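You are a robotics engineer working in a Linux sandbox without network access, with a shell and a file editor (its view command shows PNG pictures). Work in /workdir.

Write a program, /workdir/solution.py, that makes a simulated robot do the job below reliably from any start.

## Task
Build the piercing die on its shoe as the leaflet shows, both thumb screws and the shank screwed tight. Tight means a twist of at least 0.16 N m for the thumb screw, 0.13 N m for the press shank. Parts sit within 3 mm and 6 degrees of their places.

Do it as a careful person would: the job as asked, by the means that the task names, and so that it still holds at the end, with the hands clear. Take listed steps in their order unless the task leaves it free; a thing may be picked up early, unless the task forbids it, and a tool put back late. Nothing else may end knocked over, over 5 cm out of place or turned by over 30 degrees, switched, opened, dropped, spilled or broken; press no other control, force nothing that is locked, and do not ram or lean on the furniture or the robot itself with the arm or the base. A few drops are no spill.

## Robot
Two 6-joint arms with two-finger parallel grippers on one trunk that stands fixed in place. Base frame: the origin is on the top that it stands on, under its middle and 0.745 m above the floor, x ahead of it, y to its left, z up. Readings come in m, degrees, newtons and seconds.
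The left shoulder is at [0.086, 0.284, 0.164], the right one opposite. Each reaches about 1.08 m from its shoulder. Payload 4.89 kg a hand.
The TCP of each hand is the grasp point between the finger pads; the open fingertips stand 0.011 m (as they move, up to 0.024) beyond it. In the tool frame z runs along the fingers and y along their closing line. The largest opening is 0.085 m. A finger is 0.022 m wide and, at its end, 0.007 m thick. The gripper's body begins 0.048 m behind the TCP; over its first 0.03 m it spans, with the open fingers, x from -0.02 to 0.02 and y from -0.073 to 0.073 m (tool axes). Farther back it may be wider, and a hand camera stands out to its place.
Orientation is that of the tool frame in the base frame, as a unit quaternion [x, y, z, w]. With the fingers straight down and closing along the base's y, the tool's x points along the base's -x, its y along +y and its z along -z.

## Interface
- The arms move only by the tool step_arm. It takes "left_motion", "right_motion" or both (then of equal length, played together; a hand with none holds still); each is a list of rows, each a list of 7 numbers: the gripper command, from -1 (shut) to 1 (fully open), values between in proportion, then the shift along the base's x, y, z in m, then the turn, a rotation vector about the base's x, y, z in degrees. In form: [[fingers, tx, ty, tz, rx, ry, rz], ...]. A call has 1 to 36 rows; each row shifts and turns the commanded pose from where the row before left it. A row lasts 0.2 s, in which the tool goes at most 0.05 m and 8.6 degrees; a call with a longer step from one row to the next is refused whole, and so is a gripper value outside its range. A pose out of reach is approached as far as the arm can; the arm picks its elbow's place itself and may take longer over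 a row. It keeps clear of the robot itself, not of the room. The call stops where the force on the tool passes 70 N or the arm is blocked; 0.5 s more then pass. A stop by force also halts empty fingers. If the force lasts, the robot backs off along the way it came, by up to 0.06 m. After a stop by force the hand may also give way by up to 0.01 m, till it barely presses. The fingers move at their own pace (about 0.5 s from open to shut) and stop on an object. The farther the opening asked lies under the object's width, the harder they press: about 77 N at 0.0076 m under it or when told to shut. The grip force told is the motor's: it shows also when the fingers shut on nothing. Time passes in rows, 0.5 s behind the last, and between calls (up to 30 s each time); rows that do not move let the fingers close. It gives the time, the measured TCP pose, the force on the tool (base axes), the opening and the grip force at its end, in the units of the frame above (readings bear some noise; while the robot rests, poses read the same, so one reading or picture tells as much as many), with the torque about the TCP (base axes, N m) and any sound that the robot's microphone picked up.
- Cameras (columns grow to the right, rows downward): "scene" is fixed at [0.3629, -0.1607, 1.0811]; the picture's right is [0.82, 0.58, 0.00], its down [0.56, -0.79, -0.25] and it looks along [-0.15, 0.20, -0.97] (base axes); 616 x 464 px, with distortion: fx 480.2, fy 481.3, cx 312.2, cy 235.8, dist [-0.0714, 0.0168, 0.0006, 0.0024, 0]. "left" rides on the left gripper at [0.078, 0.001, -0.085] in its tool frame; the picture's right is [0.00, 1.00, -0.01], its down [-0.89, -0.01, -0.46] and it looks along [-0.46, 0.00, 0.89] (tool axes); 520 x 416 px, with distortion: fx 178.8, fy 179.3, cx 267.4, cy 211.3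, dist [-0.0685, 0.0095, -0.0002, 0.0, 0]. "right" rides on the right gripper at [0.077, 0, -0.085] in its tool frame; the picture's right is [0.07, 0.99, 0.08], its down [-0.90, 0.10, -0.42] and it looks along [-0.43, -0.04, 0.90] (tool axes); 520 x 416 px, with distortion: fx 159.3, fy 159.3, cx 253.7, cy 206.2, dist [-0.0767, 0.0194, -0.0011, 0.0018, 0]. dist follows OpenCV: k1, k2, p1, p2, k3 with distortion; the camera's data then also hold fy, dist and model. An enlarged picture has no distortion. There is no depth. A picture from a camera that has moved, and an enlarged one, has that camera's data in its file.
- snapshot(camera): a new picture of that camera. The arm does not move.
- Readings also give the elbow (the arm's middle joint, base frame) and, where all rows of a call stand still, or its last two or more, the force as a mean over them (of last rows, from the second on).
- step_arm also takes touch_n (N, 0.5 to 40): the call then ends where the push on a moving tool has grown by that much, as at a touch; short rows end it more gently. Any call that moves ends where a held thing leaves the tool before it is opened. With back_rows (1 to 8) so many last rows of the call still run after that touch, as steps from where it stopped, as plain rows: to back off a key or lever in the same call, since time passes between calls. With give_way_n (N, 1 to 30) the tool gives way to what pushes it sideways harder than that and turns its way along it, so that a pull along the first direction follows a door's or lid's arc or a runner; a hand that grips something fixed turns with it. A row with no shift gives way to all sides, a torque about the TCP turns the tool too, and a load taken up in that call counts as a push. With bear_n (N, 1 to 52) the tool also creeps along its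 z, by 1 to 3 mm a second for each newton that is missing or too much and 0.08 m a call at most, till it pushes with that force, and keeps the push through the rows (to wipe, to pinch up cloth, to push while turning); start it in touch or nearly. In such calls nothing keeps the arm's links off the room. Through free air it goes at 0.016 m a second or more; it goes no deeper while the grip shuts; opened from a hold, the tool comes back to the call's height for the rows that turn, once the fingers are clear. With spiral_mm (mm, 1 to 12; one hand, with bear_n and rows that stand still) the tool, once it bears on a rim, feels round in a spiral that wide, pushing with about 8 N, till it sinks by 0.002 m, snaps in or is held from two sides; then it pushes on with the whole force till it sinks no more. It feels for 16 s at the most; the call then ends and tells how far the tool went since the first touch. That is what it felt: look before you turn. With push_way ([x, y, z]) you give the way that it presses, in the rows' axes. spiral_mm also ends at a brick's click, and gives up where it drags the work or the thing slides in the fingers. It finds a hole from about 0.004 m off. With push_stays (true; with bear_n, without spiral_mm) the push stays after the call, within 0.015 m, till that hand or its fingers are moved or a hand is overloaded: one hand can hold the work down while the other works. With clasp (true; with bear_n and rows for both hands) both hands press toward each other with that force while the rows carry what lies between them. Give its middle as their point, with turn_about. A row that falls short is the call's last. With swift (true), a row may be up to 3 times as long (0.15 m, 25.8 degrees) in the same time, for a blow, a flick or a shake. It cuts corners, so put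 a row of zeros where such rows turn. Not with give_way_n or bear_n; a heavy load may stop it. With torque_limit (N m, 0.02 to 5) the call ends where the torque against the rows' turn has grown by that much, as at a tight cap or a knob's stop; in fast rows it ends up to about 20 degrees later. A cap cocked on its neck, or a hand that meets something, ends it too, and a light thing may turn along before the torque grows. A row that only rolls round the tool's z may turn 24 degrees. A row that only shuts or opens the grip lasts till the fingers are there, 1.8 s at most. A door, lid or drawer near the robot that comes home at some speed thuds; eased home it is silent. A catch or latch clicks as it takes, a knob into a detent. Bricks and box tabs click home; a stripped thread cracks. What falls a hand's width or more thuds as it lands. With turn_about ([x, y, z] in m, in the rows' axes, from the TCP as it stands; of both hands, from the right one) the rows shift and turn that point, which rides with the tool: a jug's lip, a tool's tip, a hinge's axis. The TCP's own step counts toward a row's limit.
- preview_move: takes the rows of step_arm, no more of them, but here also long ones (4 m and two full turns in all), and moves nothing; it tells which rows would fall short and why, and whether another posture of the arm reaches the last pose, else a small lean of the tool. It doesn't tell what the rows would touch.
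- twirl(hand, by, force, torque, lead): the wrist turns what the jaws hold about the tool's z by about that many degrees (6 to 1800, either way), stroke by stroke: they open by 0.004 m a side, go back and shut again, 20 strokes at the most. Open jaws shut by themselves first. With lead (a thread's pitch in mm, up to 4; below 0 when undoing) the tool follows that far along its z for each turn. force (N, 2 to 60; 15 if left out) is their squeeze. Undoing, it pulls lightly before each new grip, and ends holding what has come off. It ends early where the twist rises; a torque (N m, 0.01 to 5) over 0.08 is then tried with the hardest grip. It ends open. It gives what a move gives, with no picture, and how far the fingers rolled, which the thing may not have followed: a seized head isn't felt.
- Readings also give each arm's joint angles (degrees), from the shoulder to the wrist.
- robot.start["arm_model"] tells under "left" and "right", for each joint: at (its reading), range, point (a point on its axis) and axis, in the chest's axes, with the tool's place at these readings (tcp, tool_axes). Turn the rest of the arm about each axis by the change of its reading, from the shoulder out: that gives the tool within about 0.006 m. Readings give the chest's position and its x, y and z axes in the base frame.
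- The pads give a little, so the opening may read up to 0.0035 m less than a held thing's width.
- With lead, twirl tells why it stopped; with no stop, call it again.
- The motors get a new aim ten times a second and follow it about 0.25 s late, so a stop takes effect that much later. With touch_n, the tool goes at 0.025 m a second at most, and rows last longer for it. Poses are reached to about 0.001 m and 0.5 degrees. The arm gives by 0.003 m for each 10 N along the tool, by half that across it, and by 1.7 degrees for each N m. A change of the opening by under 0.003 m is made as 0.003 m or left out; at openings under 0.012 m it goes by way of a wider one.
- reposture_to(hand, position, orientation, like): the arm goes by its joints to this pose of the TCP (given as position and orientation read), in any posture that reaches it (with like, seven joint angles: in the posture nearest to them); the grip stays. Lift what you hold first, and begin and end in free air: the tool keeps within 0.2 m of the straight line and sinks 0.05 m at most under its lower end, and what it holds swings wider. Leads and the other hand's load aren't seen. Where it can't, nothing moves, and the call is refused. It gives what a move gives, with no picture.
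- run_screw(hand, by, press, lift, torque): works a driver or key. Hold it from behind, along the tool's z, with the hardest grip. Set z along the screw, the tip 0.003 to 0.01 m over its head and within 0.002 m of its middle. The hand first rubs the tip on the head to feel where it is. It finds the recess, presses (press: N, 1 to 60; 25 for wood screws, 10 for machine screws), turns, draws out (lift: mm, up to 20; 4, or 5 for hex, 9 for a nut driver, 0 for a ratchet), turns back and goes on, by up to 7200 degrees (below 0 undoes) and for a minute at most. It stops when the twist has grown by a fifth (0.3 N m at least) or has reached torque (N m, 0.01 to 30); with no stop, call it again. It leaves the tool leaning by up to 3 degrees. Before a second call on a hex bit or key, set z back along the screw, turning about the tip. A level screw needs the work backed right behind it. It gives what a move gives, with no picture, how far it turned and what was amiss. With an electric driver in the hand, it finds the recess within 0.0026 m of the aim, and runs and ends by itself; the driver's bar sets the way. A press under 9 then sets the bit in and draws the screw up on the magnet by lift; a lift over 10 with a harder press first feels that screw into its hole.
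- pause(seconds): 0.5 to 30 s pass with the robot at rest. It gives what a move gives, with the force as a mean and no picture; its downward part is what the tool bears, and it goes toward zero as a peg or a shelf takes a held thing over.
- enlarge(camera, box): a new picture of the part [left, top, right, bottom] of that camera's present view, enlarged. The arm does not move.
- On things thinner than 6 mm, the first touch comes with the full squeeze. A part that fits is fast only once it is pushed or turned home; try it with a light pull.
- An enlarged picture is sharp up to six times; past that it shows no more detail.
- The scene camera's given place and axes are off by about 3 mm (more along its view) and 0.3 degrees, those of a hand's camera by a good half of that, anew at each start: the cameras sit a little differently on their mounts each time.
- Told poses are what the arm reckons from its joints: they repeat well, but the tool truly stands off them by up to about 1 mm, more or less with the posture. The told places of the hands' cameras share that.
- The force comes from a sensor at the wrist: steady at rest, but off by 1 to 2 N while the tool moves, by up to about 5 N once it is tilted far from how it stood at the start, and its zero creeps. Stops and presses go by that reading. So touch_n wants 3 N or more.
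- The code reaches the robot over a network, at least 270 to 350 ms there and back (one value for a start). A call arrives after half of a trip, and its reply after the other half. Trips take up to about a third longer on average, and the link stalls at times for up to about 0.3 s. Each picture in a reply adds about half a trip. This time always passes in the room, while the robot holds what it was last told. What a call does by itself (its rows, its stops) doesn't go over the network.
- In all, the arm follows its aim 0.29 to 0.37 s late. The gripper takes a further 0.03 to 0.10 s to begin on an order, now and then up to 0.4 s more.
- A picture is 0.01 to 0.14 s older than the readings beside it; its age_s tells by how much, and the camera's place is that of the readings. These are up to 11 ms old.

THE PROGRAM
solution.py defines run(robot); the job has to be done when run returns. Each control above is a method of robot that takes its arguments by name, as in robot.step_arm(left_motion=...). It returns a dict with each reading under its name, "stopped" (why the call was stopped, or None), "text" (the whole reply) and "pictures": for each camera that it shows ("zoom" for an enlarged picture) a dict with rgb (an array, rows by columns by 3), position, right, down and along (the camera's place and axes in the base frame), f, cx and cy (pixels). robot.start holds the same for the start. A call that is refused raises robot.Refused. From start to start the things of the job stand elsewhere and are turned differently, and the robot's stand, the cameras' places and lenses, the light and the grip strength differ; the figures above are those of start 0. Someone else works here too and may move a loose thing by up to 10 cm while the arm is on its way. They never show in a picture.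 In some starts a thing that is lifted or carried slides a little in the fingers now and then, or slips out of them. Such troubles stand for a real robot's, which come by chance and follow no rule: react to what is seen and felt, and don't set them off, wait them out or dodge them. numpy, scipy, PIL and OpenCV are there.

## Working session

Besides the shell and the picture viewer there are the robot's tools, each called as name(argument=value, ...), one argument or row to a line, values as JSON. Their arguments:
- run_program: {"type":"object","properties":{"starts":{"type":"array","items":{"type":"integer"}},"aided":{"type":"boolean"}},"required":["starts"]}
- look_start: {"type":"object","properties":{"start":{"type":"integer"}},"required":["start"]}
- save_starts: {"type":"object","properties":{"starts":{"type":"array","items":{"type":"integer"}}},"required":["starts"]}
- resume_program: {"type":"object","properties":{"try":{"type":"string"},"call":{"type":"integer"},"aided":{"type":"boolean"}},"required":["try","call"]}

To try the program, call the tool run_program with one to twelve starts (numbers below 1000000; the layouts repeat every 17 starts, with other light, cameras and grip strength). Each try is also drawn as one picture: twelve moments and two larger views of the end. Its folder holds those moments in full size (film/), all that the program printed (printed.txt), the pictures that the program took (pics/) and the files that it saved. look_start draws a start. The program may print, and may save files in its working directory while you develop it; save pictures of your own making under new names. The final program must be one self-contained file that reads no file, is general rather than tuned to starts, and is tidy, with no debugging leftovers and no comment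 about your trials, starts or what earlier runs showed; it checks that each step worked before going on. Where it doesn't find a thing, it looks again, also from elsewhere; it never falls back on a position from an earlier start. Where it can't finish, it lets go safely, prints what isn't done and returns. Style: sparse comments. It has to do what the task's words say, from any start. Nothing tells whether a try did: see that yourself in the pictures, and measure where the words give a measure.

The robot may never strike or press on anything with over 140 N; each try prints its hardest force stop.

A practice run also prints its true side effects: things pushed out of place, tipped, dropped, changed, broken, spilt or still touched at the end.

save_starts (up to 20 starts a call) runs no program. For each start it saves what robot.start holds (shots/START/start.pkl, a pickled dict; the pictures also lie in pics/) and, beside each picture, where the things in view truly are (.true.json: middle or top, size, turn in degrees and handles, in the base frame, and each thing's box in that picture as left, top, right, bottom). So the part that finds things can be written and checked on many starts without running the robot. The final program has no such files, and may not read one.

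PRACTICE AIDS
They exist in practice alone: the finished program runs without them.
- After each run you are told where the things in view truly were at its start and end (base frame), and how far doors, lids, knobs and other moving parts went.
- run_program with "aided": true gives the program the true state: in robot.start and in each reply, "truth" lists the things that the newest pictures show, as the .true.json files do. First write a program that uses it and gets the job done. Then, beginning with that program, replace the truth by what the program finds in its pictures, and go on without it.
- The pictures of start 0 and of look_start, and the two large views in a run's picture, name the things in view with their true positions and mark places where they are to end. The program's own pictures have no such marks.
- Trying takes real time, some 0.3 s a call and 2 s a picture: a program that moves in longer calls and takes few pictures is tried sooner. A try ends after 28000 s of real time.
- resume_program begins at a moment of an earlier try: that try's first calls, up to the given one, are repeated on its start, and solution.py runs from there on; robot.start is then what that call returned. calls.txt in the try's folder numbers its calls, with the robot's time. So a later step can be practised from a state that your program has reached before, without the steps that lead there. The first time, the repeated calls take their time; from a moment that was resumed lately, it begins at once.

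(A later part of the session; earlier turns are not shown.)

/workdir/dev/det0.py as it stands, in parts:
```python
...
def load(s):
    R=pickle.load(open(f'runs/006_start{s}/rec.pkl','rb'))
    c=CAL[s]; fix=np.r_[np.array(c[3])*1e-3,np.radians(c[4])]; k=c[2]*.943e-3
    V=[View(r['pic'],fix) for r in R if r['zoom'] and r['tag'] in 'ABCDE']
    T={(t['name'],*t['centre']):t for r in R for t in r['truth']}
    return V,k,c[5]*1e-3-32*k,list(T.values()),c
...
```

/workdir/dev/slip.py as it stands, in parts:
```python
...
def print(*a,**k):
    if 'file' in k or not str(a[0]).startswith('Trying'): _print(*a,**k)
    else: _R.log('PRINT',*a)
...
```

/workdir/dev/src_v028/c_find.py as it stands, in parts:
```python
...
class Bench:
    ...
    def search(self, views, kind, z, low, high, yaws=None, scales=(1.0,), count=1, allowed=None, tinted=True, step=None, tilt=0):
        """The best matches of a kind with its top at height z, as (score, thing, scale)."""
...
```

```bash
cd /workdir && sed -n 331,670p dev/src/f_job.py
```

```text
            z = skin[np.linalg.norm(skin[:, :2] - xy, axis=1) < 0.018, 2].max() + tip_reach(0)
            for pose in (np.r_[xy, z, yaw, 0] for yaw in mover.yaws(arm, xy)[0][::2]):
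                options.append((min(side_gap(pose + np.r_[shift, 0, 0], 0, points) for shift in (0 * way, way, 0.03 * UP)), arm, pose))
        for gap, arm, pose in sorted(options, key=lambda option: -option[0]):
            if gap > 0 and mover.try_visit(arm, 0.0, raised(pose, 0.025), pose, pose + np.r_[way, 0, 0]):
                arm.slide(-0.035, 0.002, touch_n=6)
                arm.bear(20 if kind.length else 8)
                arm.play([arm.row(way / 12)] * 12, bear_n=20 if kind.length else 8)
                arm.back_off(pose[2] + 0.03)
                return

    def look_at(self, arm, thing, margin=0.012):
        kind, mm = thing.kind, self.bench.mm
        if kind.length:
            return arm.look(thing.at(corners(kind) * mm + np.sign(corners(kind)) * margin))
        ends = [thing.top, thing.at(-UP * kind.height * mm * thing.lying)]
        return arm.look(np.vstack([around(end, kind.width * mm / 2 + margin) for end in ends]))

    def close_on(self, arm, thing, pose):
        """Goes down on the thing and grips it; where that fails, lets go and rises."""
        hover, opening = arm.position[2], arm.asked
        thing, width = self.as_gripped(thing, pose)
        arm.settle(raised(pose, thing.kind.grip * self.bench.mm + 0.008))
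        if arm.slide(pose[2] - arm.position[2], 0.003, touch_n=6):
            if arm.position[2] > pose[2] + 0.004:
                arm.back_off(hover)
                return False
            arm.slide(0.0015 if thing.fallen else 0.0025)
        if not arm.grip(width):
            arm.jaws(opening)
            arm.back_off(hover)
            return False
        up, top = thing.axes[:, 2] @ arm.axes, arm.tool.local(thing.top)
        if abs(up[1]) > 0.7:
            up, side = unit(up * [0, 1, 0]), UP
        else:
            up, side, top = unit(up * [1, 0, 1]), (0, 1, 0), top * [1, 0, 1]
        arm.held, self.taken = Thing(thing.kind, top, np.column_stack([np.cross(side, up), side, up])), thing
        return True

    def pick(self, kind):
        """Takes up a part of this kind so that it can be held upright; returns the arm that holds it."""
        bench, laid = self.bench, None
        for _ in range(10):
            thing, arm, pose = self.hover_over(self.restock(kind))
            view = self.look_at(arm, thing, 0.035)
            found = bench.find_again(view, thing)
            if found and not thing.fallen and bench.notice(view, found.top[:2], 0.05):
                continue
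            self.lost_at = thing.top[:2]
            upside_down = found and found.tilt < 45 and bench.is_upside_down(view, found)
            if upside_down and thing is laid:  # it has room there to be turned over, by way of its end
                bench.loose[bench.loose.index(thing)] = bench.flipped(found)
            elif found and self.close_on(arm, found, np.r_[found.at(thing.local(pose[:3])), pose[3] + wrap(found.yaw - thing.yaw), pose[4]]):
                bench.loose.remove(thing)
                arm.slide(0.035, 0.006)
                if is_handy(arm.held) and not upside_down:
                    return arm
                laid = self.set_down(arm)
            else:
                bench.doubt(thing)
                self.failed_grips += [pose] * bool(found)
                if not thing.fallen:
                    self.look_over(arm, thing.top[:2], [])
        raise Trouble(f"no {kind.name} could be picked up")

    # ---- placing

    def seat_for(self, arm, seat):
        shoe = self.shoe_for[arm]
        place = self.deck.at(np.array([seat.x, seat.y, seat.top]) * self.bench.mm)
        return Thing(seat.kind, shoe.at(place), shoe.axes @ self.deck.axes)

    def holding_pose(self, held, top, yaw):
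        pose = np.r_[top, yaw, hold_angle(held.axes[:, 2])]
        pose[:3] -= tool_axes(pose) @ held.top
        return pose

    def go_above(self, arm, target, pose_at, opening, rise, toll=lambda yaw: 0):
        """Goes `rise` above the pose at the target whose yaw leaves the hand most room; returns that yaw."""
        mover, options = self.mover, []
        yaws, centre = mover.yaws(arm, target.top[:2], target.yaw if target.kind.length else None)
        points, fixtures = mover.obstacles(), mover.fixtures()
        points = points[np.linalg.norm(points[:, :2] - target.top[:2], axis=1) > 0.01]
        for yaw in yaws:
            pose = pose_at(yaw)
            gap, room = (side_gap(pose, opening, p) for p in (points, fixtures))
            if mover.arm_is_clear(arm, pose) and (abs(pose[4]) < 25 or min(gap, room) > 0):
                options.append((6 * ramp(gap, 0.015, -0.005) ** 2 + 6 * ramp(room, 0.03, -0.01) ** 2
                                + abs(yaw - centre) / 300 + abs(yaw - arm.pose[3]) / 600 + toll(yaw), yaw))
        for _, yaw in sorted(options):
            if mover.try_travel(arm, raised(pose_at(yaw), rise), pose_at(yaw)):
                return yaw
        raise Trouble(f"the {arm.name} arm does not get to the {target.kind.name}'s place")

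    def set_down(self, arm):
        """Puts a fallen part on a free spot of the bench for a better grip; an overturned one comes to lie on its side."""
        bench, held, points = self.bench, arm.held, self.mover.obstacles()
        spots = bench.shoe.at([(x, y, 0) for x in np.arange(-0.16, 0.17, 0.02) for y in (-0.11, -0.13, -0.15)])[:, :2]
        span = np.linspace(-0.4, 0.4, 5)[:, None] * held.kind.length * bench.mm * bench.shoe.axes[:2, 0]
        xy = max(spots, key=lambda spot: cdist(spot + span, points[:, :2]).min())
        hold, opening = hold_angle(held.axes[:, 2]), min(arm.opening + 0.01, WIDEST)
        pitch = max(hold - np.copysign(90, hold) * self.taken.overturned, -50 if held.kind.length else -25)

        def laid(yaw):
            axes = tool_axes([0, 0, 0, yaw, pitch])
            thing = Thing(held.kind, axes @ held.top, axes @ held.axes, fallen=True)
            shift = np.r_[xy - bench.middle(thing)[:2], bench.level - bench.skin(thing)[:, 2].min()]
            return np.r_[shift, yaw, pitch], squared(replace(thing, top=thing.top + shift))

        def toll(yaw):
            thing = laid(yaw)[1]
            return min((grasp[0] for grasp in self.grasps(thing)), default=30) / 3 if thing.lying else 0

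        target = Thing(held.kind, np.r_[xy, bench.level], bench.shoe.axes)
        pose, thing = laid(self.go_above(arm, target, lambda yaw: laid(yaw)[0], opening, 0.04, toll))
        arm.slide(-0.045, 0.002, touch_n=5)
        arm.slide(0.001)
        arm.jaws(opening)
        arm.back_off(pose[2] + 0.06)
        self.lost_at = xy
        bench.loose += filter(None, [thing if thing.kind.length else self.look_closely(thing)])
        return thing

    def check_grip(self, arm, doubt):
        skin = arm.tool.at(self.bench.skin(arm.held))
        view = arm.look(skin + 0.014 * unit(skin - skin.mean(0)))
        if arm.held.kind in (PUNCH, SCREW):
            arm.held = self.bench.find_askew(view, arm.tool, arm.held)
        arm.held = self.bench.find_held(view, arm.tool, arm.held, doubt)

    def stand_off(self, held, seat, target):
        """How far above its place a held part is let go."""
        fingertips = lowest(self.holding_pose(held, target.top, 0), hand_boxes(seat.kind.width * self.bench.mm)[:1])
        return max((seat.rest + seat.drop) * self.bench.mm, self.bench.floor(target.top[:2]) + 0.0015 - fingertips)

    def insert(self, arm, seat, target):
        """Feels the held part into its seat and lets go; returns how far above its place it was then."""
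        kind, mm = seat.kind, self.bench.mm
        entry, rest, release = seat.entry * mm, self.stand_off(arm.held, seat, target), kind.width * mm + 0.008
        yaw = self.go_above(arm, target, lambda y: self.holding_pose(arm.held, target.top + UP * rest, y), release, entry + 0.028)
        for doubt in (0.07, 0.03, -1):
            self.check_grip(arm, doubt)
            home, rest = self.holding_pose(arm.held, target.top, yaw), self.stand_off(arm.held, seat, target)
            beyond = 0.005 * (rest < seat.rest * mm + 0.001)
            askew = tool_axes(home) @ arm.held.axes[:, 2] * [1, 1, 0] * kind.height * mm
            arm.settle(raised(home, entry + 0.007) + np.r_[askew, 0, 0], arm.held.at(-UP * kind.height * mm))
            if np.linalg.norm(askew) > 0.0007 and not arm.slide(-0.012, 0.002, touch_n=7):  # the tip is in; the head follows
                arm.play([arm.row(-askew / 3)] * 3)
            for spiral in (0, 0, 3, 6):
                arm.slide(home[2] + rest - beyond - arm.position[2], 0.002, touch_n=7)
                if arm.position[2] - home[2] > rest + 0.0012:
                    arm.bear(12, **({"spiral_mm": spiral} if spiral else {}))
                left = arm.position[2] - home[2]
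                if left < rest + 0.0012 or (spiral and left < max(rest + 0.002, min(entry - 0.005, 0.005))):
                    arm.jaws(release)
                    arm.back_off(home[2] + rest + 0.025 + max(kind.grip * mm, entry * (kind in (RING, SPRING, STRIPPER))))
                    return left
            arm.back_off(home[2] + entry + 0.028)
        raise Trouble(f"the {kind.name} does not go into its place")

    def touch_top(self, arm, target, force=0):
        """Sets the shut fingertips on a built-in part, pressing it if it stands high; returns how high it stands."""
        def pose_at(yaw):
            return np.r_[target.top + UP * tip_reach(0), yaw, 0]

        arm.asked = 0.0
        pose = pose_at(self.go_above(arm, target, pose_at, 0.0, 0.03))
        arm.settle(raised(pose, 0.022))
        arm.slide(-0.028, 0.0015, touch_n=5)
        for push in range(15, force + 18, 6):  # a sudden hard push would wedge it
            if force and arm.position[2] - pose[2] > 0.0005:
                arm.bear(min(push, force), give=0.0005)
        height = arm.position[2] - pose[2]
        arm.back_off(pose[2] + 0.03)
        return height

    def view_deck(self):
        """Measures how the uppermost plate lies, since the pillars have play; returns whether it was seen."""
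        bench, arm = self.bench, self.mover.working
        shoe = self.shoe_for[arm]
        plate = self.seat_for(arm, TOP_PLATE_SEAT if TOP_PLATE_SEAT in self.fitted else PUNCH_PLATE_SEAT)
        height = max(t.top[2] for t in bench.built) + 0.04
        for yaw in shoe.yaw - 90 + arm.side * np.array([0, 40]):
            if self.mover.try_visit(arm, WIDEST, np.r_[plate.top[:2] + 0.07 * turn(yaw)[:2, 0], height, yaw, 0]):
                found = bench.find_built(self.look_at(arm, plate), plate)
                if found:
                    self.deck = Thing(plate.kind, shoe.local(found.top) * [1, 1, 0], shoe.axes.T @ found.axes)
                    return True
        return False

    def fit_part(self, seat):
        """Builds a part in and makes sure that it sits; one that stands high counts as loose again."""
        bench, kind = self.bench, seat.kind
        stock = self.restock(kind)
        if PUNCH_PLATE_SEAT in self.fitted:
            self.view_deck()
        arm, left = self.mover.working, seat.entry * bench.mm
        target = self.seat_for(arm, seat)
        fell_in = [t for t in stock if t.fallen and t.tilt < 6 and (np.abs(t.top - target.top) < (0.003, 0.003, left)).all()]
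        if fell_in:
            bench.loose.remove(fell_in[0])
        else:
            arm = self.pick(kind)
            target = self.seat_for(arm, seat)
            left = self.insert(arm, seat, target)
        bench.loose.append(target)
        threaded = kind in (RING, SPRING) or kind.twist
        if not threaded and not (left < 0.0015 and kind is not BUTTON and bench.find_near([self.look_at(arm, target)], target, 0.0025)):
            height = self.touch_top(arm, target, kind.push)
            if abs(height) > 0.002:
                target.top[2] += height
                raise Trouble(f"the {kind.name} does not sit in its place")
        bench.loose.remove(target)
        bench.built.append(target)
        self.fitted[seat] = target

    # ---- screwing

    def turn_in(self, seat, degrees):
        """Turns a set-in part by about so much, or till it is tight; returns whether it is."""
        kind, mover, mm = seat.kind, self.mover, self.bench.mm
        if seat not in self.fitted:
            self.fit_part(seat)
        self.view_deck()
        arm = mover.working
        target, opening = self.seat_for(arm, seat), kind.width * mm + 0.009
        rise = self.touch_top(arm, target)
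        if not -0.003 < rise < seat.rest * mm + 0.006:
            self.bench.built.remove(self.fitted.pop(seat))
            self.bench.loose.append(Thing(kind, target.top + UP * rise))
            raise Trouble(f"the {kind.name} does not stand in its thread")
        yaws = mover.yaws(arm, target.top[:2])[0]
        clear = yaws[[hand_gap(self.grip_pose(target, yaw), opening, mover.fixtures()) > 0.025 for yaw in yaws]]
        sweep = max(np.split(clear, np.flatnonzero(np.diff(clear) > 15) + 1), key=len)[-25:][::np.sign(degrees)]
        home, stroke, stops = self.grip_pose(target, sweep[-1]), float(sweep[-1] - sweep[0]), 0
        margins = np.linspace(0.14, 0.02, int(degrees / stroke) + 1)  # ever less, since weak pads slip before a high twist
        arm.asked = opening
        mover.travel(arm, raised(home, rise + kind.grip * mm + 0.02))
        arm.settle(raised(home, rise + kind.grip * mm + 0.008))
        if not arm.slide(home[2] + rise - arm.position[2], 0.004, touch_n=6):
            for torque in (kind.twist + margins + 0.5 * (degrees < 0)).tolist():
                reply = arm.call("twirl", hand=arm.name, by=stroke, force=15, torque=torque, lead=float(np.copysign(1.5, stroke)))
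                stops = stops + 1 if "torque asked" in reply["text"] else 0
                if stops == 2:
                    break
                rise = np.clip(arm.position[2] - home[2], 0, rise + 0.002 * (degrees < 0))
                arm.settle(raised(home, rise))
        arm.jaws(opening)
        arm.back_off(home[2] + rise + kind.grip * mm + 0.025)
        return stops == 2

    def tighten(self, seat):
        """Screws a part down; one that jams above the plate is undone for another try."""
        if not self.turn_in(seat, 4200):
            raise Trouble(f"the {seat.kind.name} does not get tight")
        arm = self.mover.working
        if abs(self.touch_top(arm, self.seat_for(arm, seat))) > 0.002:
            self.turn_in(seat, -900)
            raise Trouble(f"the {seat.kind.name} jams in its thread")
        self.tight.add(seat)

    def centre_deck(self):
        """Sets the finished stack upright within the play of its pillars."""
        arm, mm = self.mover.working, self.bench.mm
        ends = np.array([(-PILLAR_X, 0, 0), (PILLAR_X, 0, 0)]) * mm
        for _ in range(4):
            if not self.view_deck() or np.linalg.norm(self.deck.at(ends) - ends, axis=1).max() < 0.0013:
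                break
            plate, shoe = self.seat_for(arm, TOP_PLATE_SEAT), self.shoe_for[arm]
            opening = arm.asked = TOP_PLATE.width * mm + 0.012
            yaw = self.go_above(arm, plate, lambda y: self.grip_pose(plate, y), opening, 0.075)
            height = arm.position[2]
            if self.close_on(arm, plate, self.grip_pose(plate, yaw)):
                goal = self.holding_pose(arm.held, shoe.top, yaw + wrap(shoe.yaw - plate.yaw))
                arm.held = None
                arm.play(arm.rows([np.r_[goal[:2], arm.position[2], goal[3], 0]]) + [arm.row()])
                arm.jaws(opening)
                arm.back_off(height)

    # ---- the whole

    def clear_up(self):
        """Puts a held part back where it was taken, and lifts the open hand clear."""
        arm = self.mover.working
        with suppress(Trouble):
            if arm.held and self.taken.fallen:
                self.set_down(arm)
            elif arm.held:
                self.insert(arm, Seat(self.taken.kind, 0, 0, 0, entry=15), self.taken)
                self.bench.loose.append(self.taken)
        if arm.held:
            arm.slide(self.bench.level - arm.position[2], 0.004, touch_n=7)
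        if arm not in self.mover.folded:
            arm.jaws(min(arm.opening + 0.008, WIDEST))
            arm.back_off(0.2)

    def persist(self, step, *arguments):
        for tries_left in range(5, -1, -1):
            try:
                return step(*arguments)
            except (Trouble, self.robot.Refused) as trouble:
                if isinstance(trouble, Slipped):
                    self.lost_at = self.mover.working.position[:2]
                self.clear_up()
                if not tries_left:
                    raise
                print(f"Trying again: {trouble}.")

    def build(self):
        self.persist(self.take_stock)
        for seats in LEAFLET:
            for seat in seats:
                self.persist(self.fit_part, seat)
            if seats[0].kind.twist:
                for seat in seats[1:]:  # every thread is started before the first clamps the plate
                    self.persist(self.turn_in, seat, 600)
                for seat in seats:
                    self.persist(self.tighten, seat)
        self.persist(self.centre_deck)

    def undone(self):
        seats = [s for seats in LEAFLET for s in seats if s not in (self.tight if s.kind.twist else self.fitted)]
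        return ", ".join(f"{count} x {name}" for name, count in Counter(s.kind.name for s in seats).items())


def run(robot):
    job = Job(robot)
    try:
        job.build()
    except (Trouble, robot.Refused) as trouble:
        print(f"Stopped: {trouble}.")
    print(f"Not done: {job.undone()}." if job.undone() else "The die is built and screwed tight.")
    with suppress(Trouble, robot.Refused):
        job.clear_up()
        job.mover.fold(job.mover.working)
```

```bash
cd /workdir && python3 - <<'EOF'
import ast, glob, re, collections
s=''.join(open(f).read() for f in sorted(glob.glob('dev/src/*.py')))
t=ast.parse(s)
loads=collections.Counter()
for n in ast.walk(t):
    if isinstance(n,ast.Name) and isinstance(n.ctx,ast.Load): loads[n.id]+=1
    if isinstance(n,ast.Attribute) and isinstance(n.ctx,ast.Load): loads[n.attr]+=1
defs=[]
for n in ast.walk(t):
    if isinstance(n,(ast.FunctionDef,ast.ClassDef)): defs.append((n.name,n.lineno))
    if isinstance(n,(ast.Import,ast.ImportFrom)):
        for a in n.names: defs.append((a.asname or a.name,n.lineno))
    if isinstance(n,ast.Attribute) and isinstance(n.ctx,ast.Store): defs.append((n.attr,n.lineno))
    if isinstance(n,ast.Name) and isinstance(n.ctx,ast.Store): defs.append((n.id,n.lineno))
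print('never loaded:',sorted({d for d in defs if not loads[d[0]] and d[0] not in('_','__init__','run')}))
# per-function unused locals/args
for f in ast.walk(t):
    if isinstance(f,ast.FunctionDef):
        st={n.id for n in ast.walk(f) if isinstance(n,ast.Name) and isinstance(n.ctx,ast.Store)}|{a.arg for a in f.args.args}
        ld={n.id for n in ast.walk(f) if isinstance(n,ast.Name) and isinstance(n.ctx,ast.Load)}
        u=st-ld-{'_','self'}
        if u: print(f.name,u)
print(max(len(l) for l in s.splitlines()), sum(len(l)>130 for l in s.splitlines()), sum(len(l)>120 for l in s.splitlines()))
print([l.strip() for l in s.splitlines() if re.search(r'open\(|print\(|truth|pickle|save',l)])
EOF
ls shots | head -5; ls shots/37/pics; cat dev/tile.py
```

```text
never loaded: []
141 23 70
['print(f"Trying again: {trouble}.")', 'print(f"Stopped: {trouble}.")', 'print(f"Not done: {job.undone()}." if job.undone() else "The die is built and screwed tight.")']
0
1
10
100
101
000_left.json
000_left.png
000_left.true.json
000_right.json
000_right.png
000_right.true.json
000_scene.json
000_scene.png
000_scene.true.json
import sys, cv2, numpy as np
out=sys.argv[1]; nc=int(sys.argv[2]); sc=float(sys.argv[3]); fs=sys.argv[4:]
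ims=[cv2.imread(f) for f in fs]
H=max(i.shape[0] for i in ims); W=max(i.shape[1] for i in ims)
H=int(H*sc);W=int(W*sc)
nr=-(-len(ims)//nc)
o=np.zeros((nr*H,nc*W,3),np.uint8)
for k,(i,f) in enumerate(zip(ims,fs)):
    i=cv2.resize(i,(int(i.shape[1]*sc),int(i.shape[0]*sc)),interpolation=cv2.INTER_AREA if sc<1 else cv2.INTER_CUBIC)
    cv2.putText(i,f.split('/')[-1][:-4],(3,12),0,0.4,(0,255,255),1)
    o[k//nc*H:k//nc*H+i.shape[0],k%nc*W:k%nc*W+i.shape[1]]=i
cv2.imwrite(out,o)
```

```bash
cd /workdir && ls; ls dev | head -150 | tr '\n' ' '; echo; ls runs | head -40 | tr '\n' ' '; echo; find . -iname '*leaf*' | head -20; python3 - <<'EOF'
import json,glob,collections
c=collections.Counter()
for f in glob.glob('/workdir/shots/*/pics/000_scene.true.json'):
    d=json.load(open(f))
    items=d if isinstance(d,list) else d.get('things',d)
    for it in items:
        n=it['name'] if isinstance(it,dict) else it
        if 'leaf' in n or 'sheet' in n: c[n]+=1
print(c)
EOF
```

```text
dev
pics
runs
shots
solution.py
start0
build.py cal0.py det0.py det1.py dims.py drop.py ed.py hook_job.txt hook_keep.txt hooks.py lg.py lib0.py m0.png m1.png m2.png main.py montage.py o2.py ortho.py pd.py pl.py pr.py reachmap.py rec.py replay.py shots.py side.py slides.py slip.py src src_v020 src_v022 src_v024 src_v028 survey_collect.py t.png t2.png tile.py truth.py tw.py w1.py w2.py w3.py w4.py x1.py x2.py x3.py x4.py x5.py x6.py x7.py y1.py y2.py y3.py y3.sh y4.py y5.py y6.py y7.py z1.py z2.py z3.py z4.py z5.py z6.py z7.py 
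002_start1 003_start11 004_start11 005_start11 006_start0 006_start1 006_start2 006_start3 006_start4 006_start5 006_start6 006_start7 006_start8 007_start11 007_start6 008_start4 009_start0 009_start11 009_start2 010_start0 010_start11 010_start2 011_start2 012_start18 012_start20 012_start21 012_start22 012_start23 012_start24 012_start25 012_start26 013_start2 014_start22 014_start27 014_start28 014_start29 015_start22 015_start27 015_start29 015_start30 
Counter()
```

```bash
cd /workdir && ls runs/002_start1 runs/002_start1/pics runs/003_start11/pics | head -60; python3 dev/tile.py dev/t.png 3 0.8 shots/0/pics/000_scene.png shots/3/pics/000_scene.png shots/40/pics/000_scene.png shots/58/pics/000_scene.png shots/77/pics/000_scene.png shots/101/pics/000_scene.png
```

```text
runs/002_start1:
pics

runs/002_start1/pics:
000_left.json
000_left.png
000_right.json
000_right.png
000_scene.json
000_scene.png

runs/003_start11/pics:
000_left.json
000_left.png
000_right.json
000_right.png
000_scene.json
000_scene.png
001_zoom.json
001_zoom.png
002_zoom.json
002_zoom.png
003_zoom.json
003_zoom.png
004_zoom.json
004_zoom.png
005_zoom.json
005_zoom.png
006_zoom.json
006_zoom.png
```

View /workdir/dev/t.png

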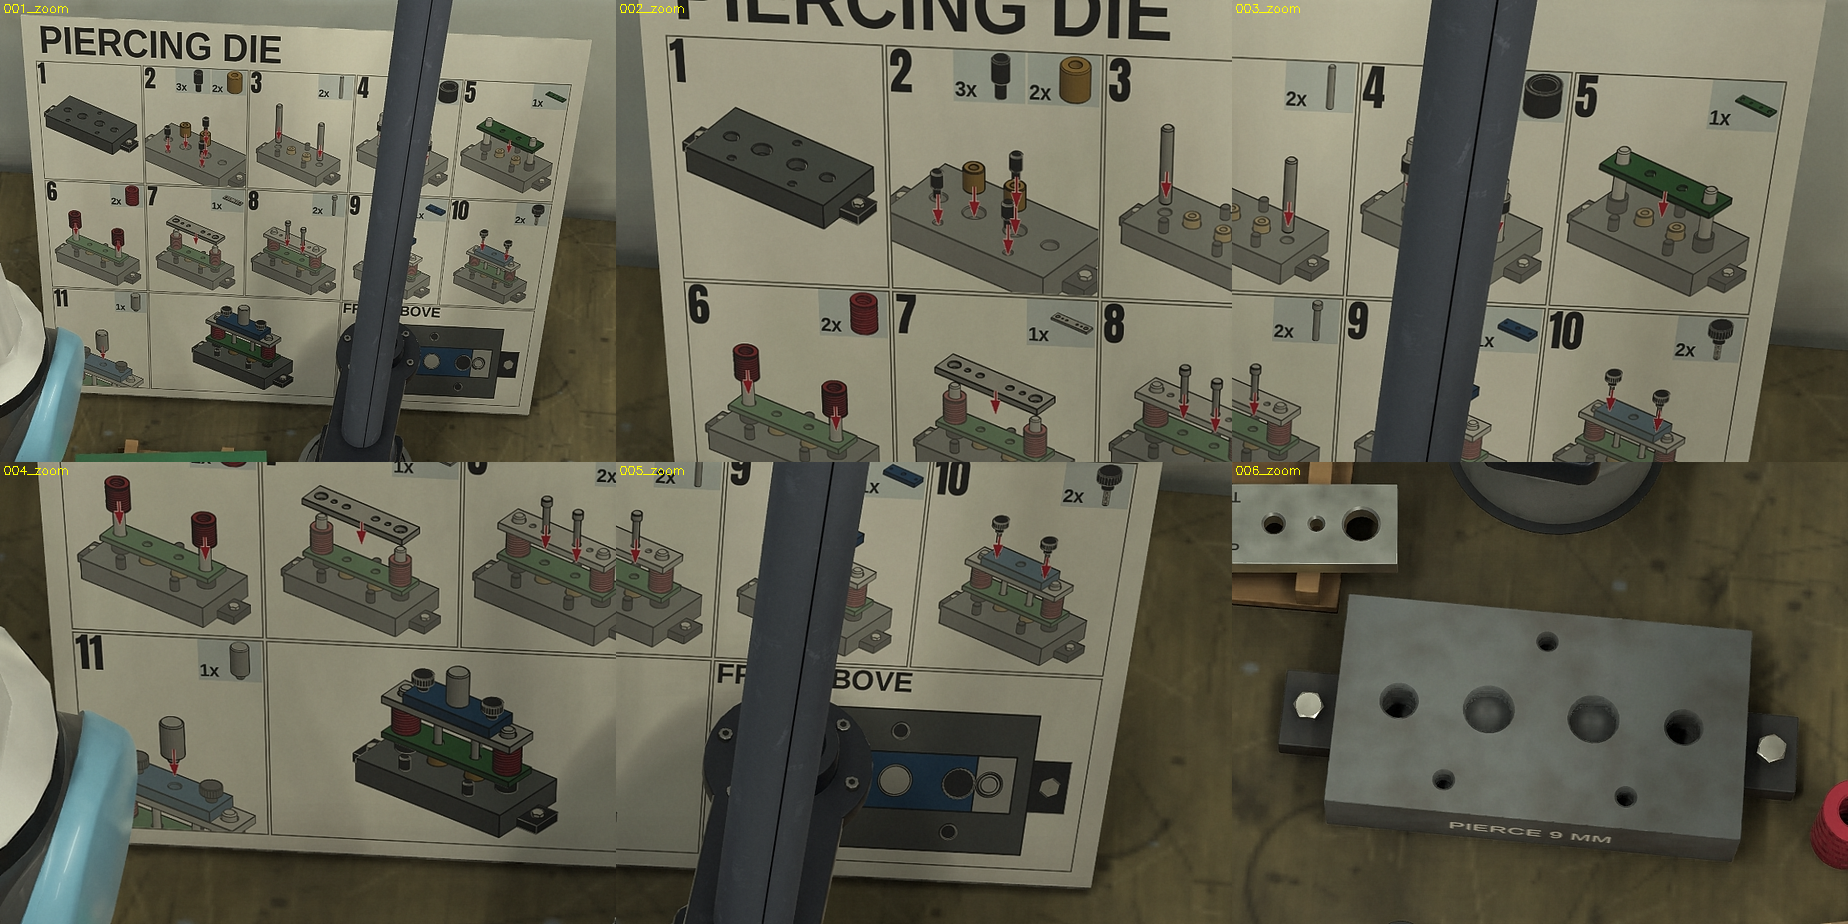

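```bash
cd /workdir && python3 dev/tile.py dev/t.png 3 1.0 runs/003_start11/pics/00[1-6]_zoom.png
```

```text
(no output)
```

View /workdir/dev/t.png

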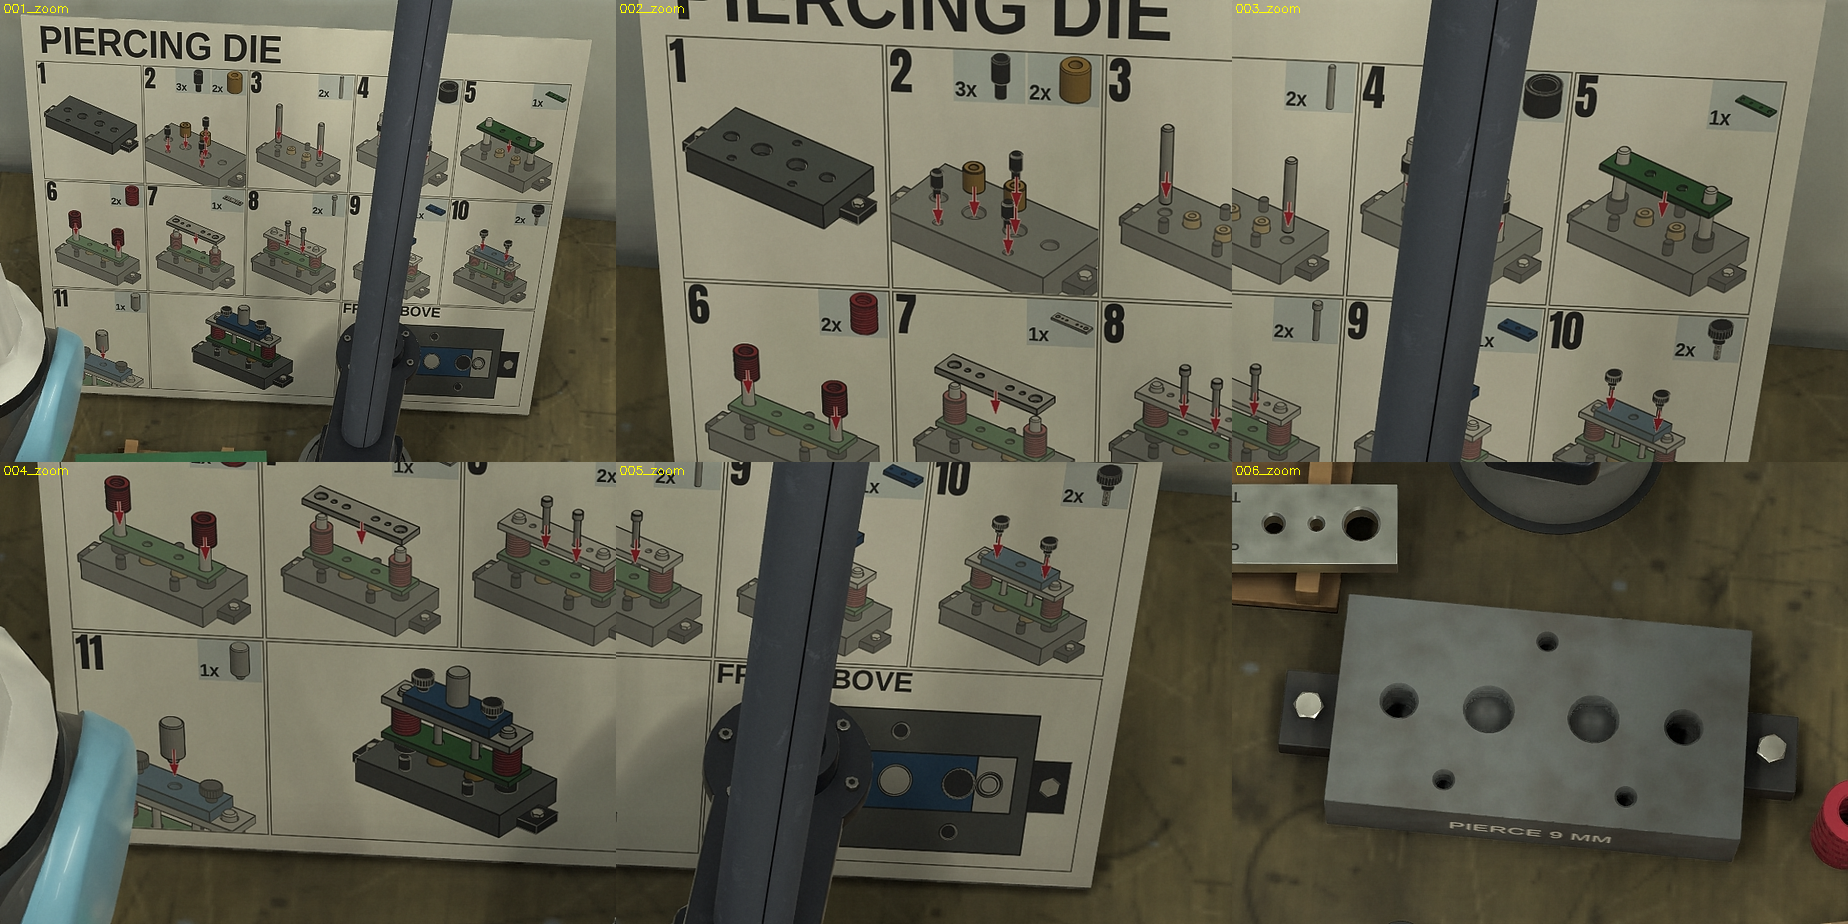

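```bash
cd /workdir && cat > dev/leaf.py <<'EOF'
import cv2, numpy as np, glob
ref=cv2.imread('runs/003_start11/pics/001_zoom.png')
src=np.float32([(21,18),(591,41),(529,414),(52,395)]); W,H=420,297
flat=cv2.warpPerspective(ref,cv2.getPerspectiveTransform(src,np.float32([(0,0),(W,0),(W,H),(0,H)])),(W,H))
sift=cv2.SIFT_create(contrastThreshold=0.02); k0,d0=sift.detectAndCompute(cv2.GaussianBlur(flat,(0,0),1),None)
out=[]
for n in range(115):
    im=cv2.imread(f'shots/{n}/pics/000_scene.png')
    if im is None: continue
    im=cv2.resize(im,None,fx=2,fy=2,interpolation=cv2.INTER_CUBIC)
    k,d=sift.detectAndCompute(im,None)
    m=[a for a,b in cv2.BFMatcher().knnMatch(d0,d,k=2) if a.distance<0.8*b.distance]
    if len(m)<8: continue
    Hm,inl=cv2.findHomography(np.float32([k[a.trainIdx].pt for a in m]),np.float32([k0[a.queryIdx].pt for a in m]),cv2.RANSAC,4)
    if Hm is None: continue
    w=cv2.warpPerspective(im,Hm,(W,H)); cv2.putText(w,str(n),(330,22),0,0.7,(0,0,255),2)
    out.append((int(inl.sum()),n,w))
out.sort(key=lambda o:-o[0]); print([(o[0],o[1],o[1]%17) for o in out[:16]])
cv2.imwrite('dev/t.png',np.vstack([np.hstack([o[2] for o in out[r*4:r*4+4]]) for r in range(4)]))
EOF
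python3 dev/leaf.py 2>&1 | grep -v WARN | tail -3
```

```text
[(443, 11, 11), (350, 76, 8), (349, 71, 3), (346, 8, 8), (339, 13, 13), (339, 87, 2), (335, 54, 3), (335, 93, 8), (322, 113, 11), (321, 45, 11), (321, 79, 11), (316, 55, 4), (291, 64, 13), (286, 96, 11), (282, 105, 3), (280, 53, 2)]
```

View /workdir/dev/t.png

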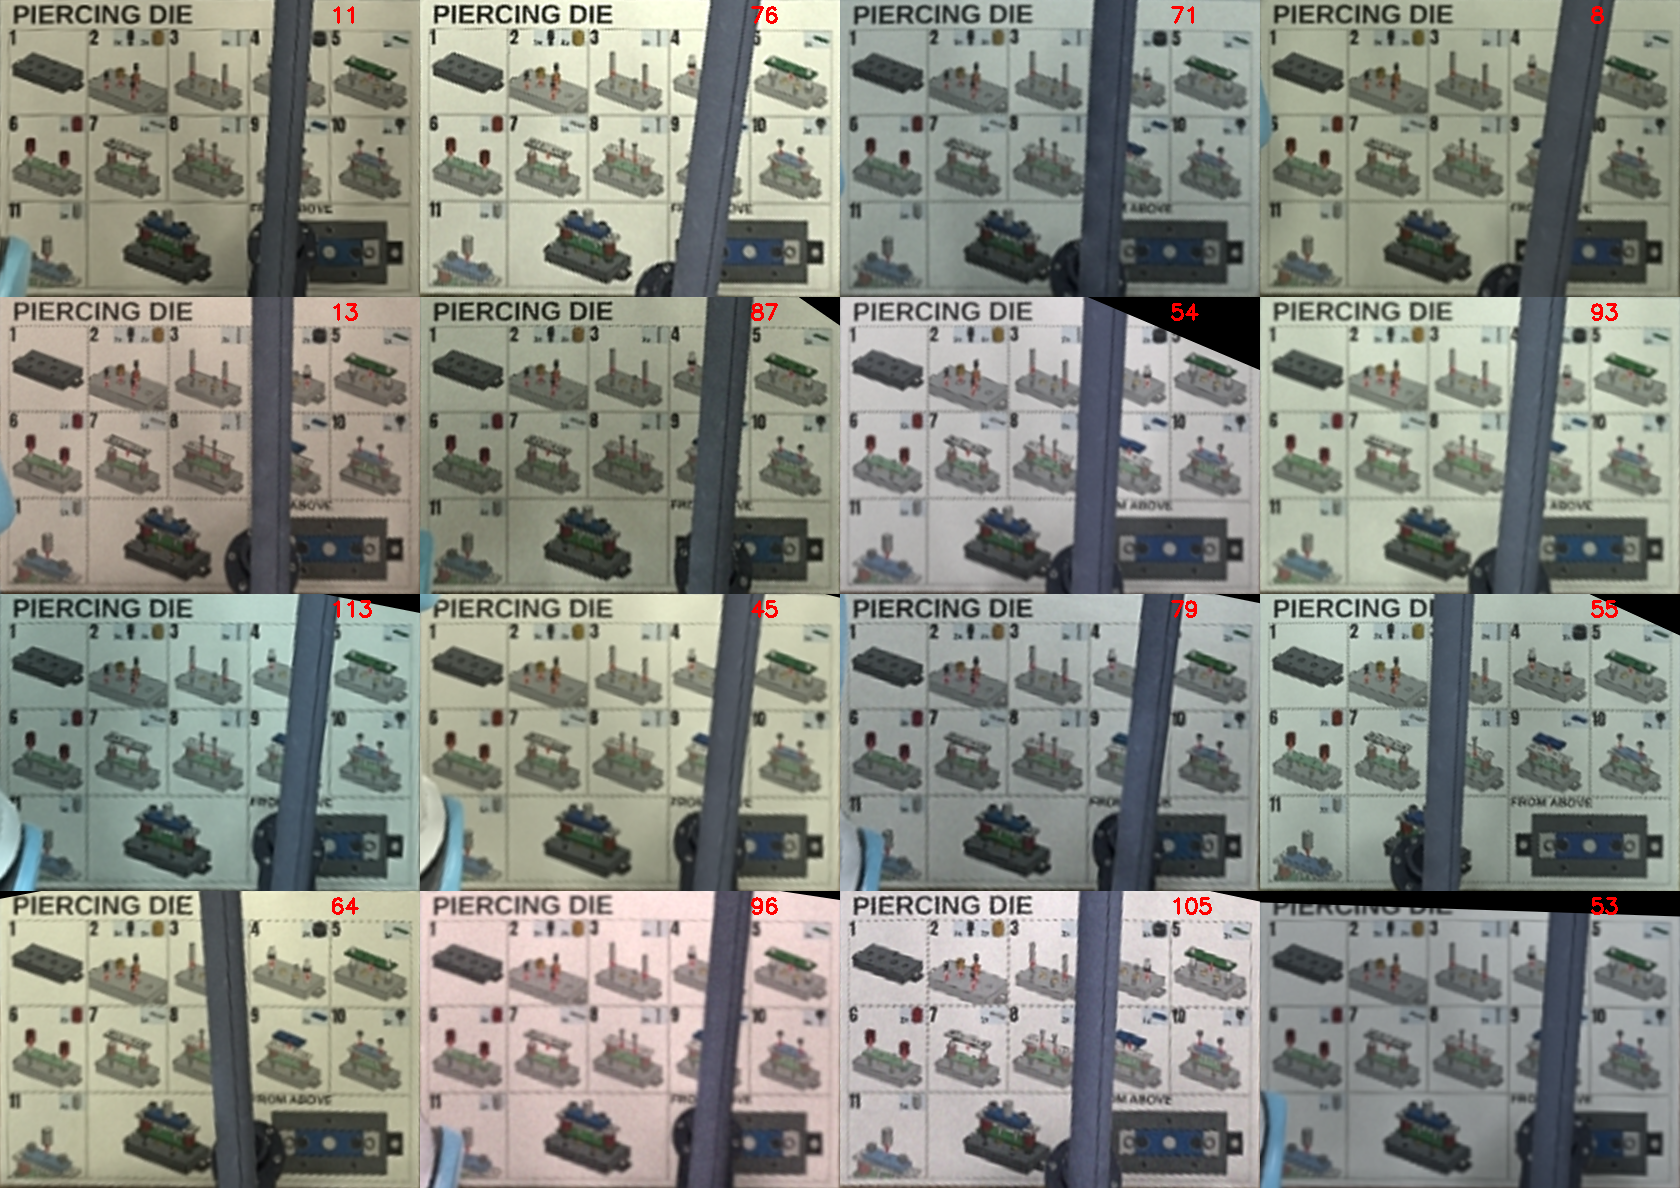

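```bash
cd /workdir && cat dev/ed.py && awk 'length>130 {print FILENAME":"FNR": "$0}' dev/src/*.py | sed 's#dev/src/##'
```

```text
def sub(p,a,b):
    p='/workdir/dev/src/'+p; s=open(p).read(); assert s.count(a)==1,(p,s.count(a),a); open(p,'w').write(s.replace(a,b))
def cut(p,a,b,new):
    "replace from the start of a up to the start of b (or the end if b is None)"
    p='/workdir/dev/src/'+p; s=open(p).read(); assert s.count(a)==1,(p,s.count(a),a); i=s.index(a); j=len(s) if b is None else s.index(b,i+1); open(p,'w').write(s[:i]+new+s[j:])
a_parts.py:64: PUNCH_PLATE = Kind("punch plate", "steel", 43.5, 10, 171.5, pair(PILLAR_X, 9.6) + pair(SCREW_X, 4.3) + pair(PUNCH_X, 5.8), grip=14)
a_parts.py:67: SCREW = Kind("thumb screw", "black", 23.6, 39.5, rims=((0, 0, 11.2, 0),), grip=12, stem=((10, 10), (6, 19.5)), chamfer=0.5, twist=0.16)
a_parts.py:68: SHANK = Kind("press shank", "steel", 25, 50, rims=((0, 0, 11, 0), (0, 0, 12.5, 1.5)), grip=18, stem=((12, 8),), chamfer=1.5, twist=0.13)
b_vision.py:97:     return (free * (found[..., 0] * (u * u - v * v) - found[..., 1] * 2 * u * v)).sum(1) / np.maximum(free.sum(1), 0.6 * u.shape[1])
c_find.py:102:         edges.append(line((x, y, -upper - 1), (x, y, 1 - lower), int(4 * np.sqrt((lower - upper) * distance / np.linalg.norm(eye))) + 1))
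c_find.py:106:     rays = edges[:, :3] + np.linspace(-1, 1, 31)[:, None, None] * kind.height * sight + [[0.35 * unit(across)], [-0.35 * unit(across)]]
c_find.py:171:         clamps = [Thing(CLAMP, self.shoe.at(np.array([x, 0, CLAMP.height - SHOE.height]) * self.mm), self.shoe.axes) for x in (-112, 112)]
c_find.py:393:                 guesses += look(z + kind.width * self.mm / 2, supports, lying_tilt(kind), yaws=yaws, step=kind.width * self.mm / 14)
c_find.py:470:                    self.search(views, kind, self.rest_height(kind), low, high, count=self.needed(kind) + 1, allowed=self.open_bench)]
d_arm.py:221:         pixels = cv2.projectPoints(local, np.zeros(3), np.zeros(3), matrix, np.array(lens.get("dist", np.zeros(5)), float))[0][:, 0]
e_move.py:13: ROBOT_BODY = np.vstack([column((0, 0), 0.056, 0.11), column((0, 0), 0.03, 0.5)] + [column(b, 0.068, 0.24) for b in BASES.values()])
f_job.py:63:             options += [(0, 0, (0, shift, z), toll + abs(shift)) for z, toll in ((0, 1), (foot + 6, 2), (top + 5, 6), (foot - 5, 6))]
f_job.py:64:             options += [(90, 0, (0, y, middle + shift), abs(y) / 3 + abs(shift)) for y in (0, -7, 7, -edge, edge) if kind is not PILLAR]
f_job.py:126:                                               guess.yaw + np.arange(-2, 2.1), np.arange(0.94, 1.065, 0.012), tinted=False, step=0.001)[0]
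f_job.py:208:         return self.views_of(self.bench.middle(thing), max(thing.kind.length, thing.kind.height) * self.bench.mm / 2 + 0.025, 0.12)
f_job.py:245:         searches += [partial(self.look_for, kind, xy) for xy in sorted(SEARCH_SPOTS, key=lambda xy: np.linalg.norm(xy - self.lost_at))]
f_job.py:300:                     cost += 5 * (failures + int(cramped) + (hold > STEEPEST) + ramp(room, 0.045, 0) ** 2) + 6 * ramp(gap, 0.012, 0) ** 2
f_job.py:310:         for _, arm, pose, opening, thing in sorted(((*grasp, thing) for thing in things for grasp in self.grasps(thing)), key=order):
f_job.py:326:         ways = circle(0, 0, 0.04, count=24)[:, :3] * [1, 0.3 if thing.lying else 1, 0] @ turn(thing.yaw).T  # sideways it would roll
f_job.py:327:         way = max(ways, key=lambda way: sum(np.minimum(walls.query((skin + share * way)[:, :2])[0], 0.04).mean() for share in (0.3, 1)))
f_job.py:333:                 options.append((min(side_gap(pose + np.r_[shift, 0, 0], 0, points) for shift in (0 * way, way, 0.03 * UP)), arm, pose))
f_job.py:384:             elif found and self.close_on(arm, found, np.r_[found.at(thing.local(pose[:3])), pose[3] + wrap(found.yaw - thing.yaw), pose[4]]):
f_job.py:539:         if not threaded and not (left < 0.0015 and kind is not BUTTON and bench.find_near([self.look_at(arm, target)], target, 0.0025)):
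```

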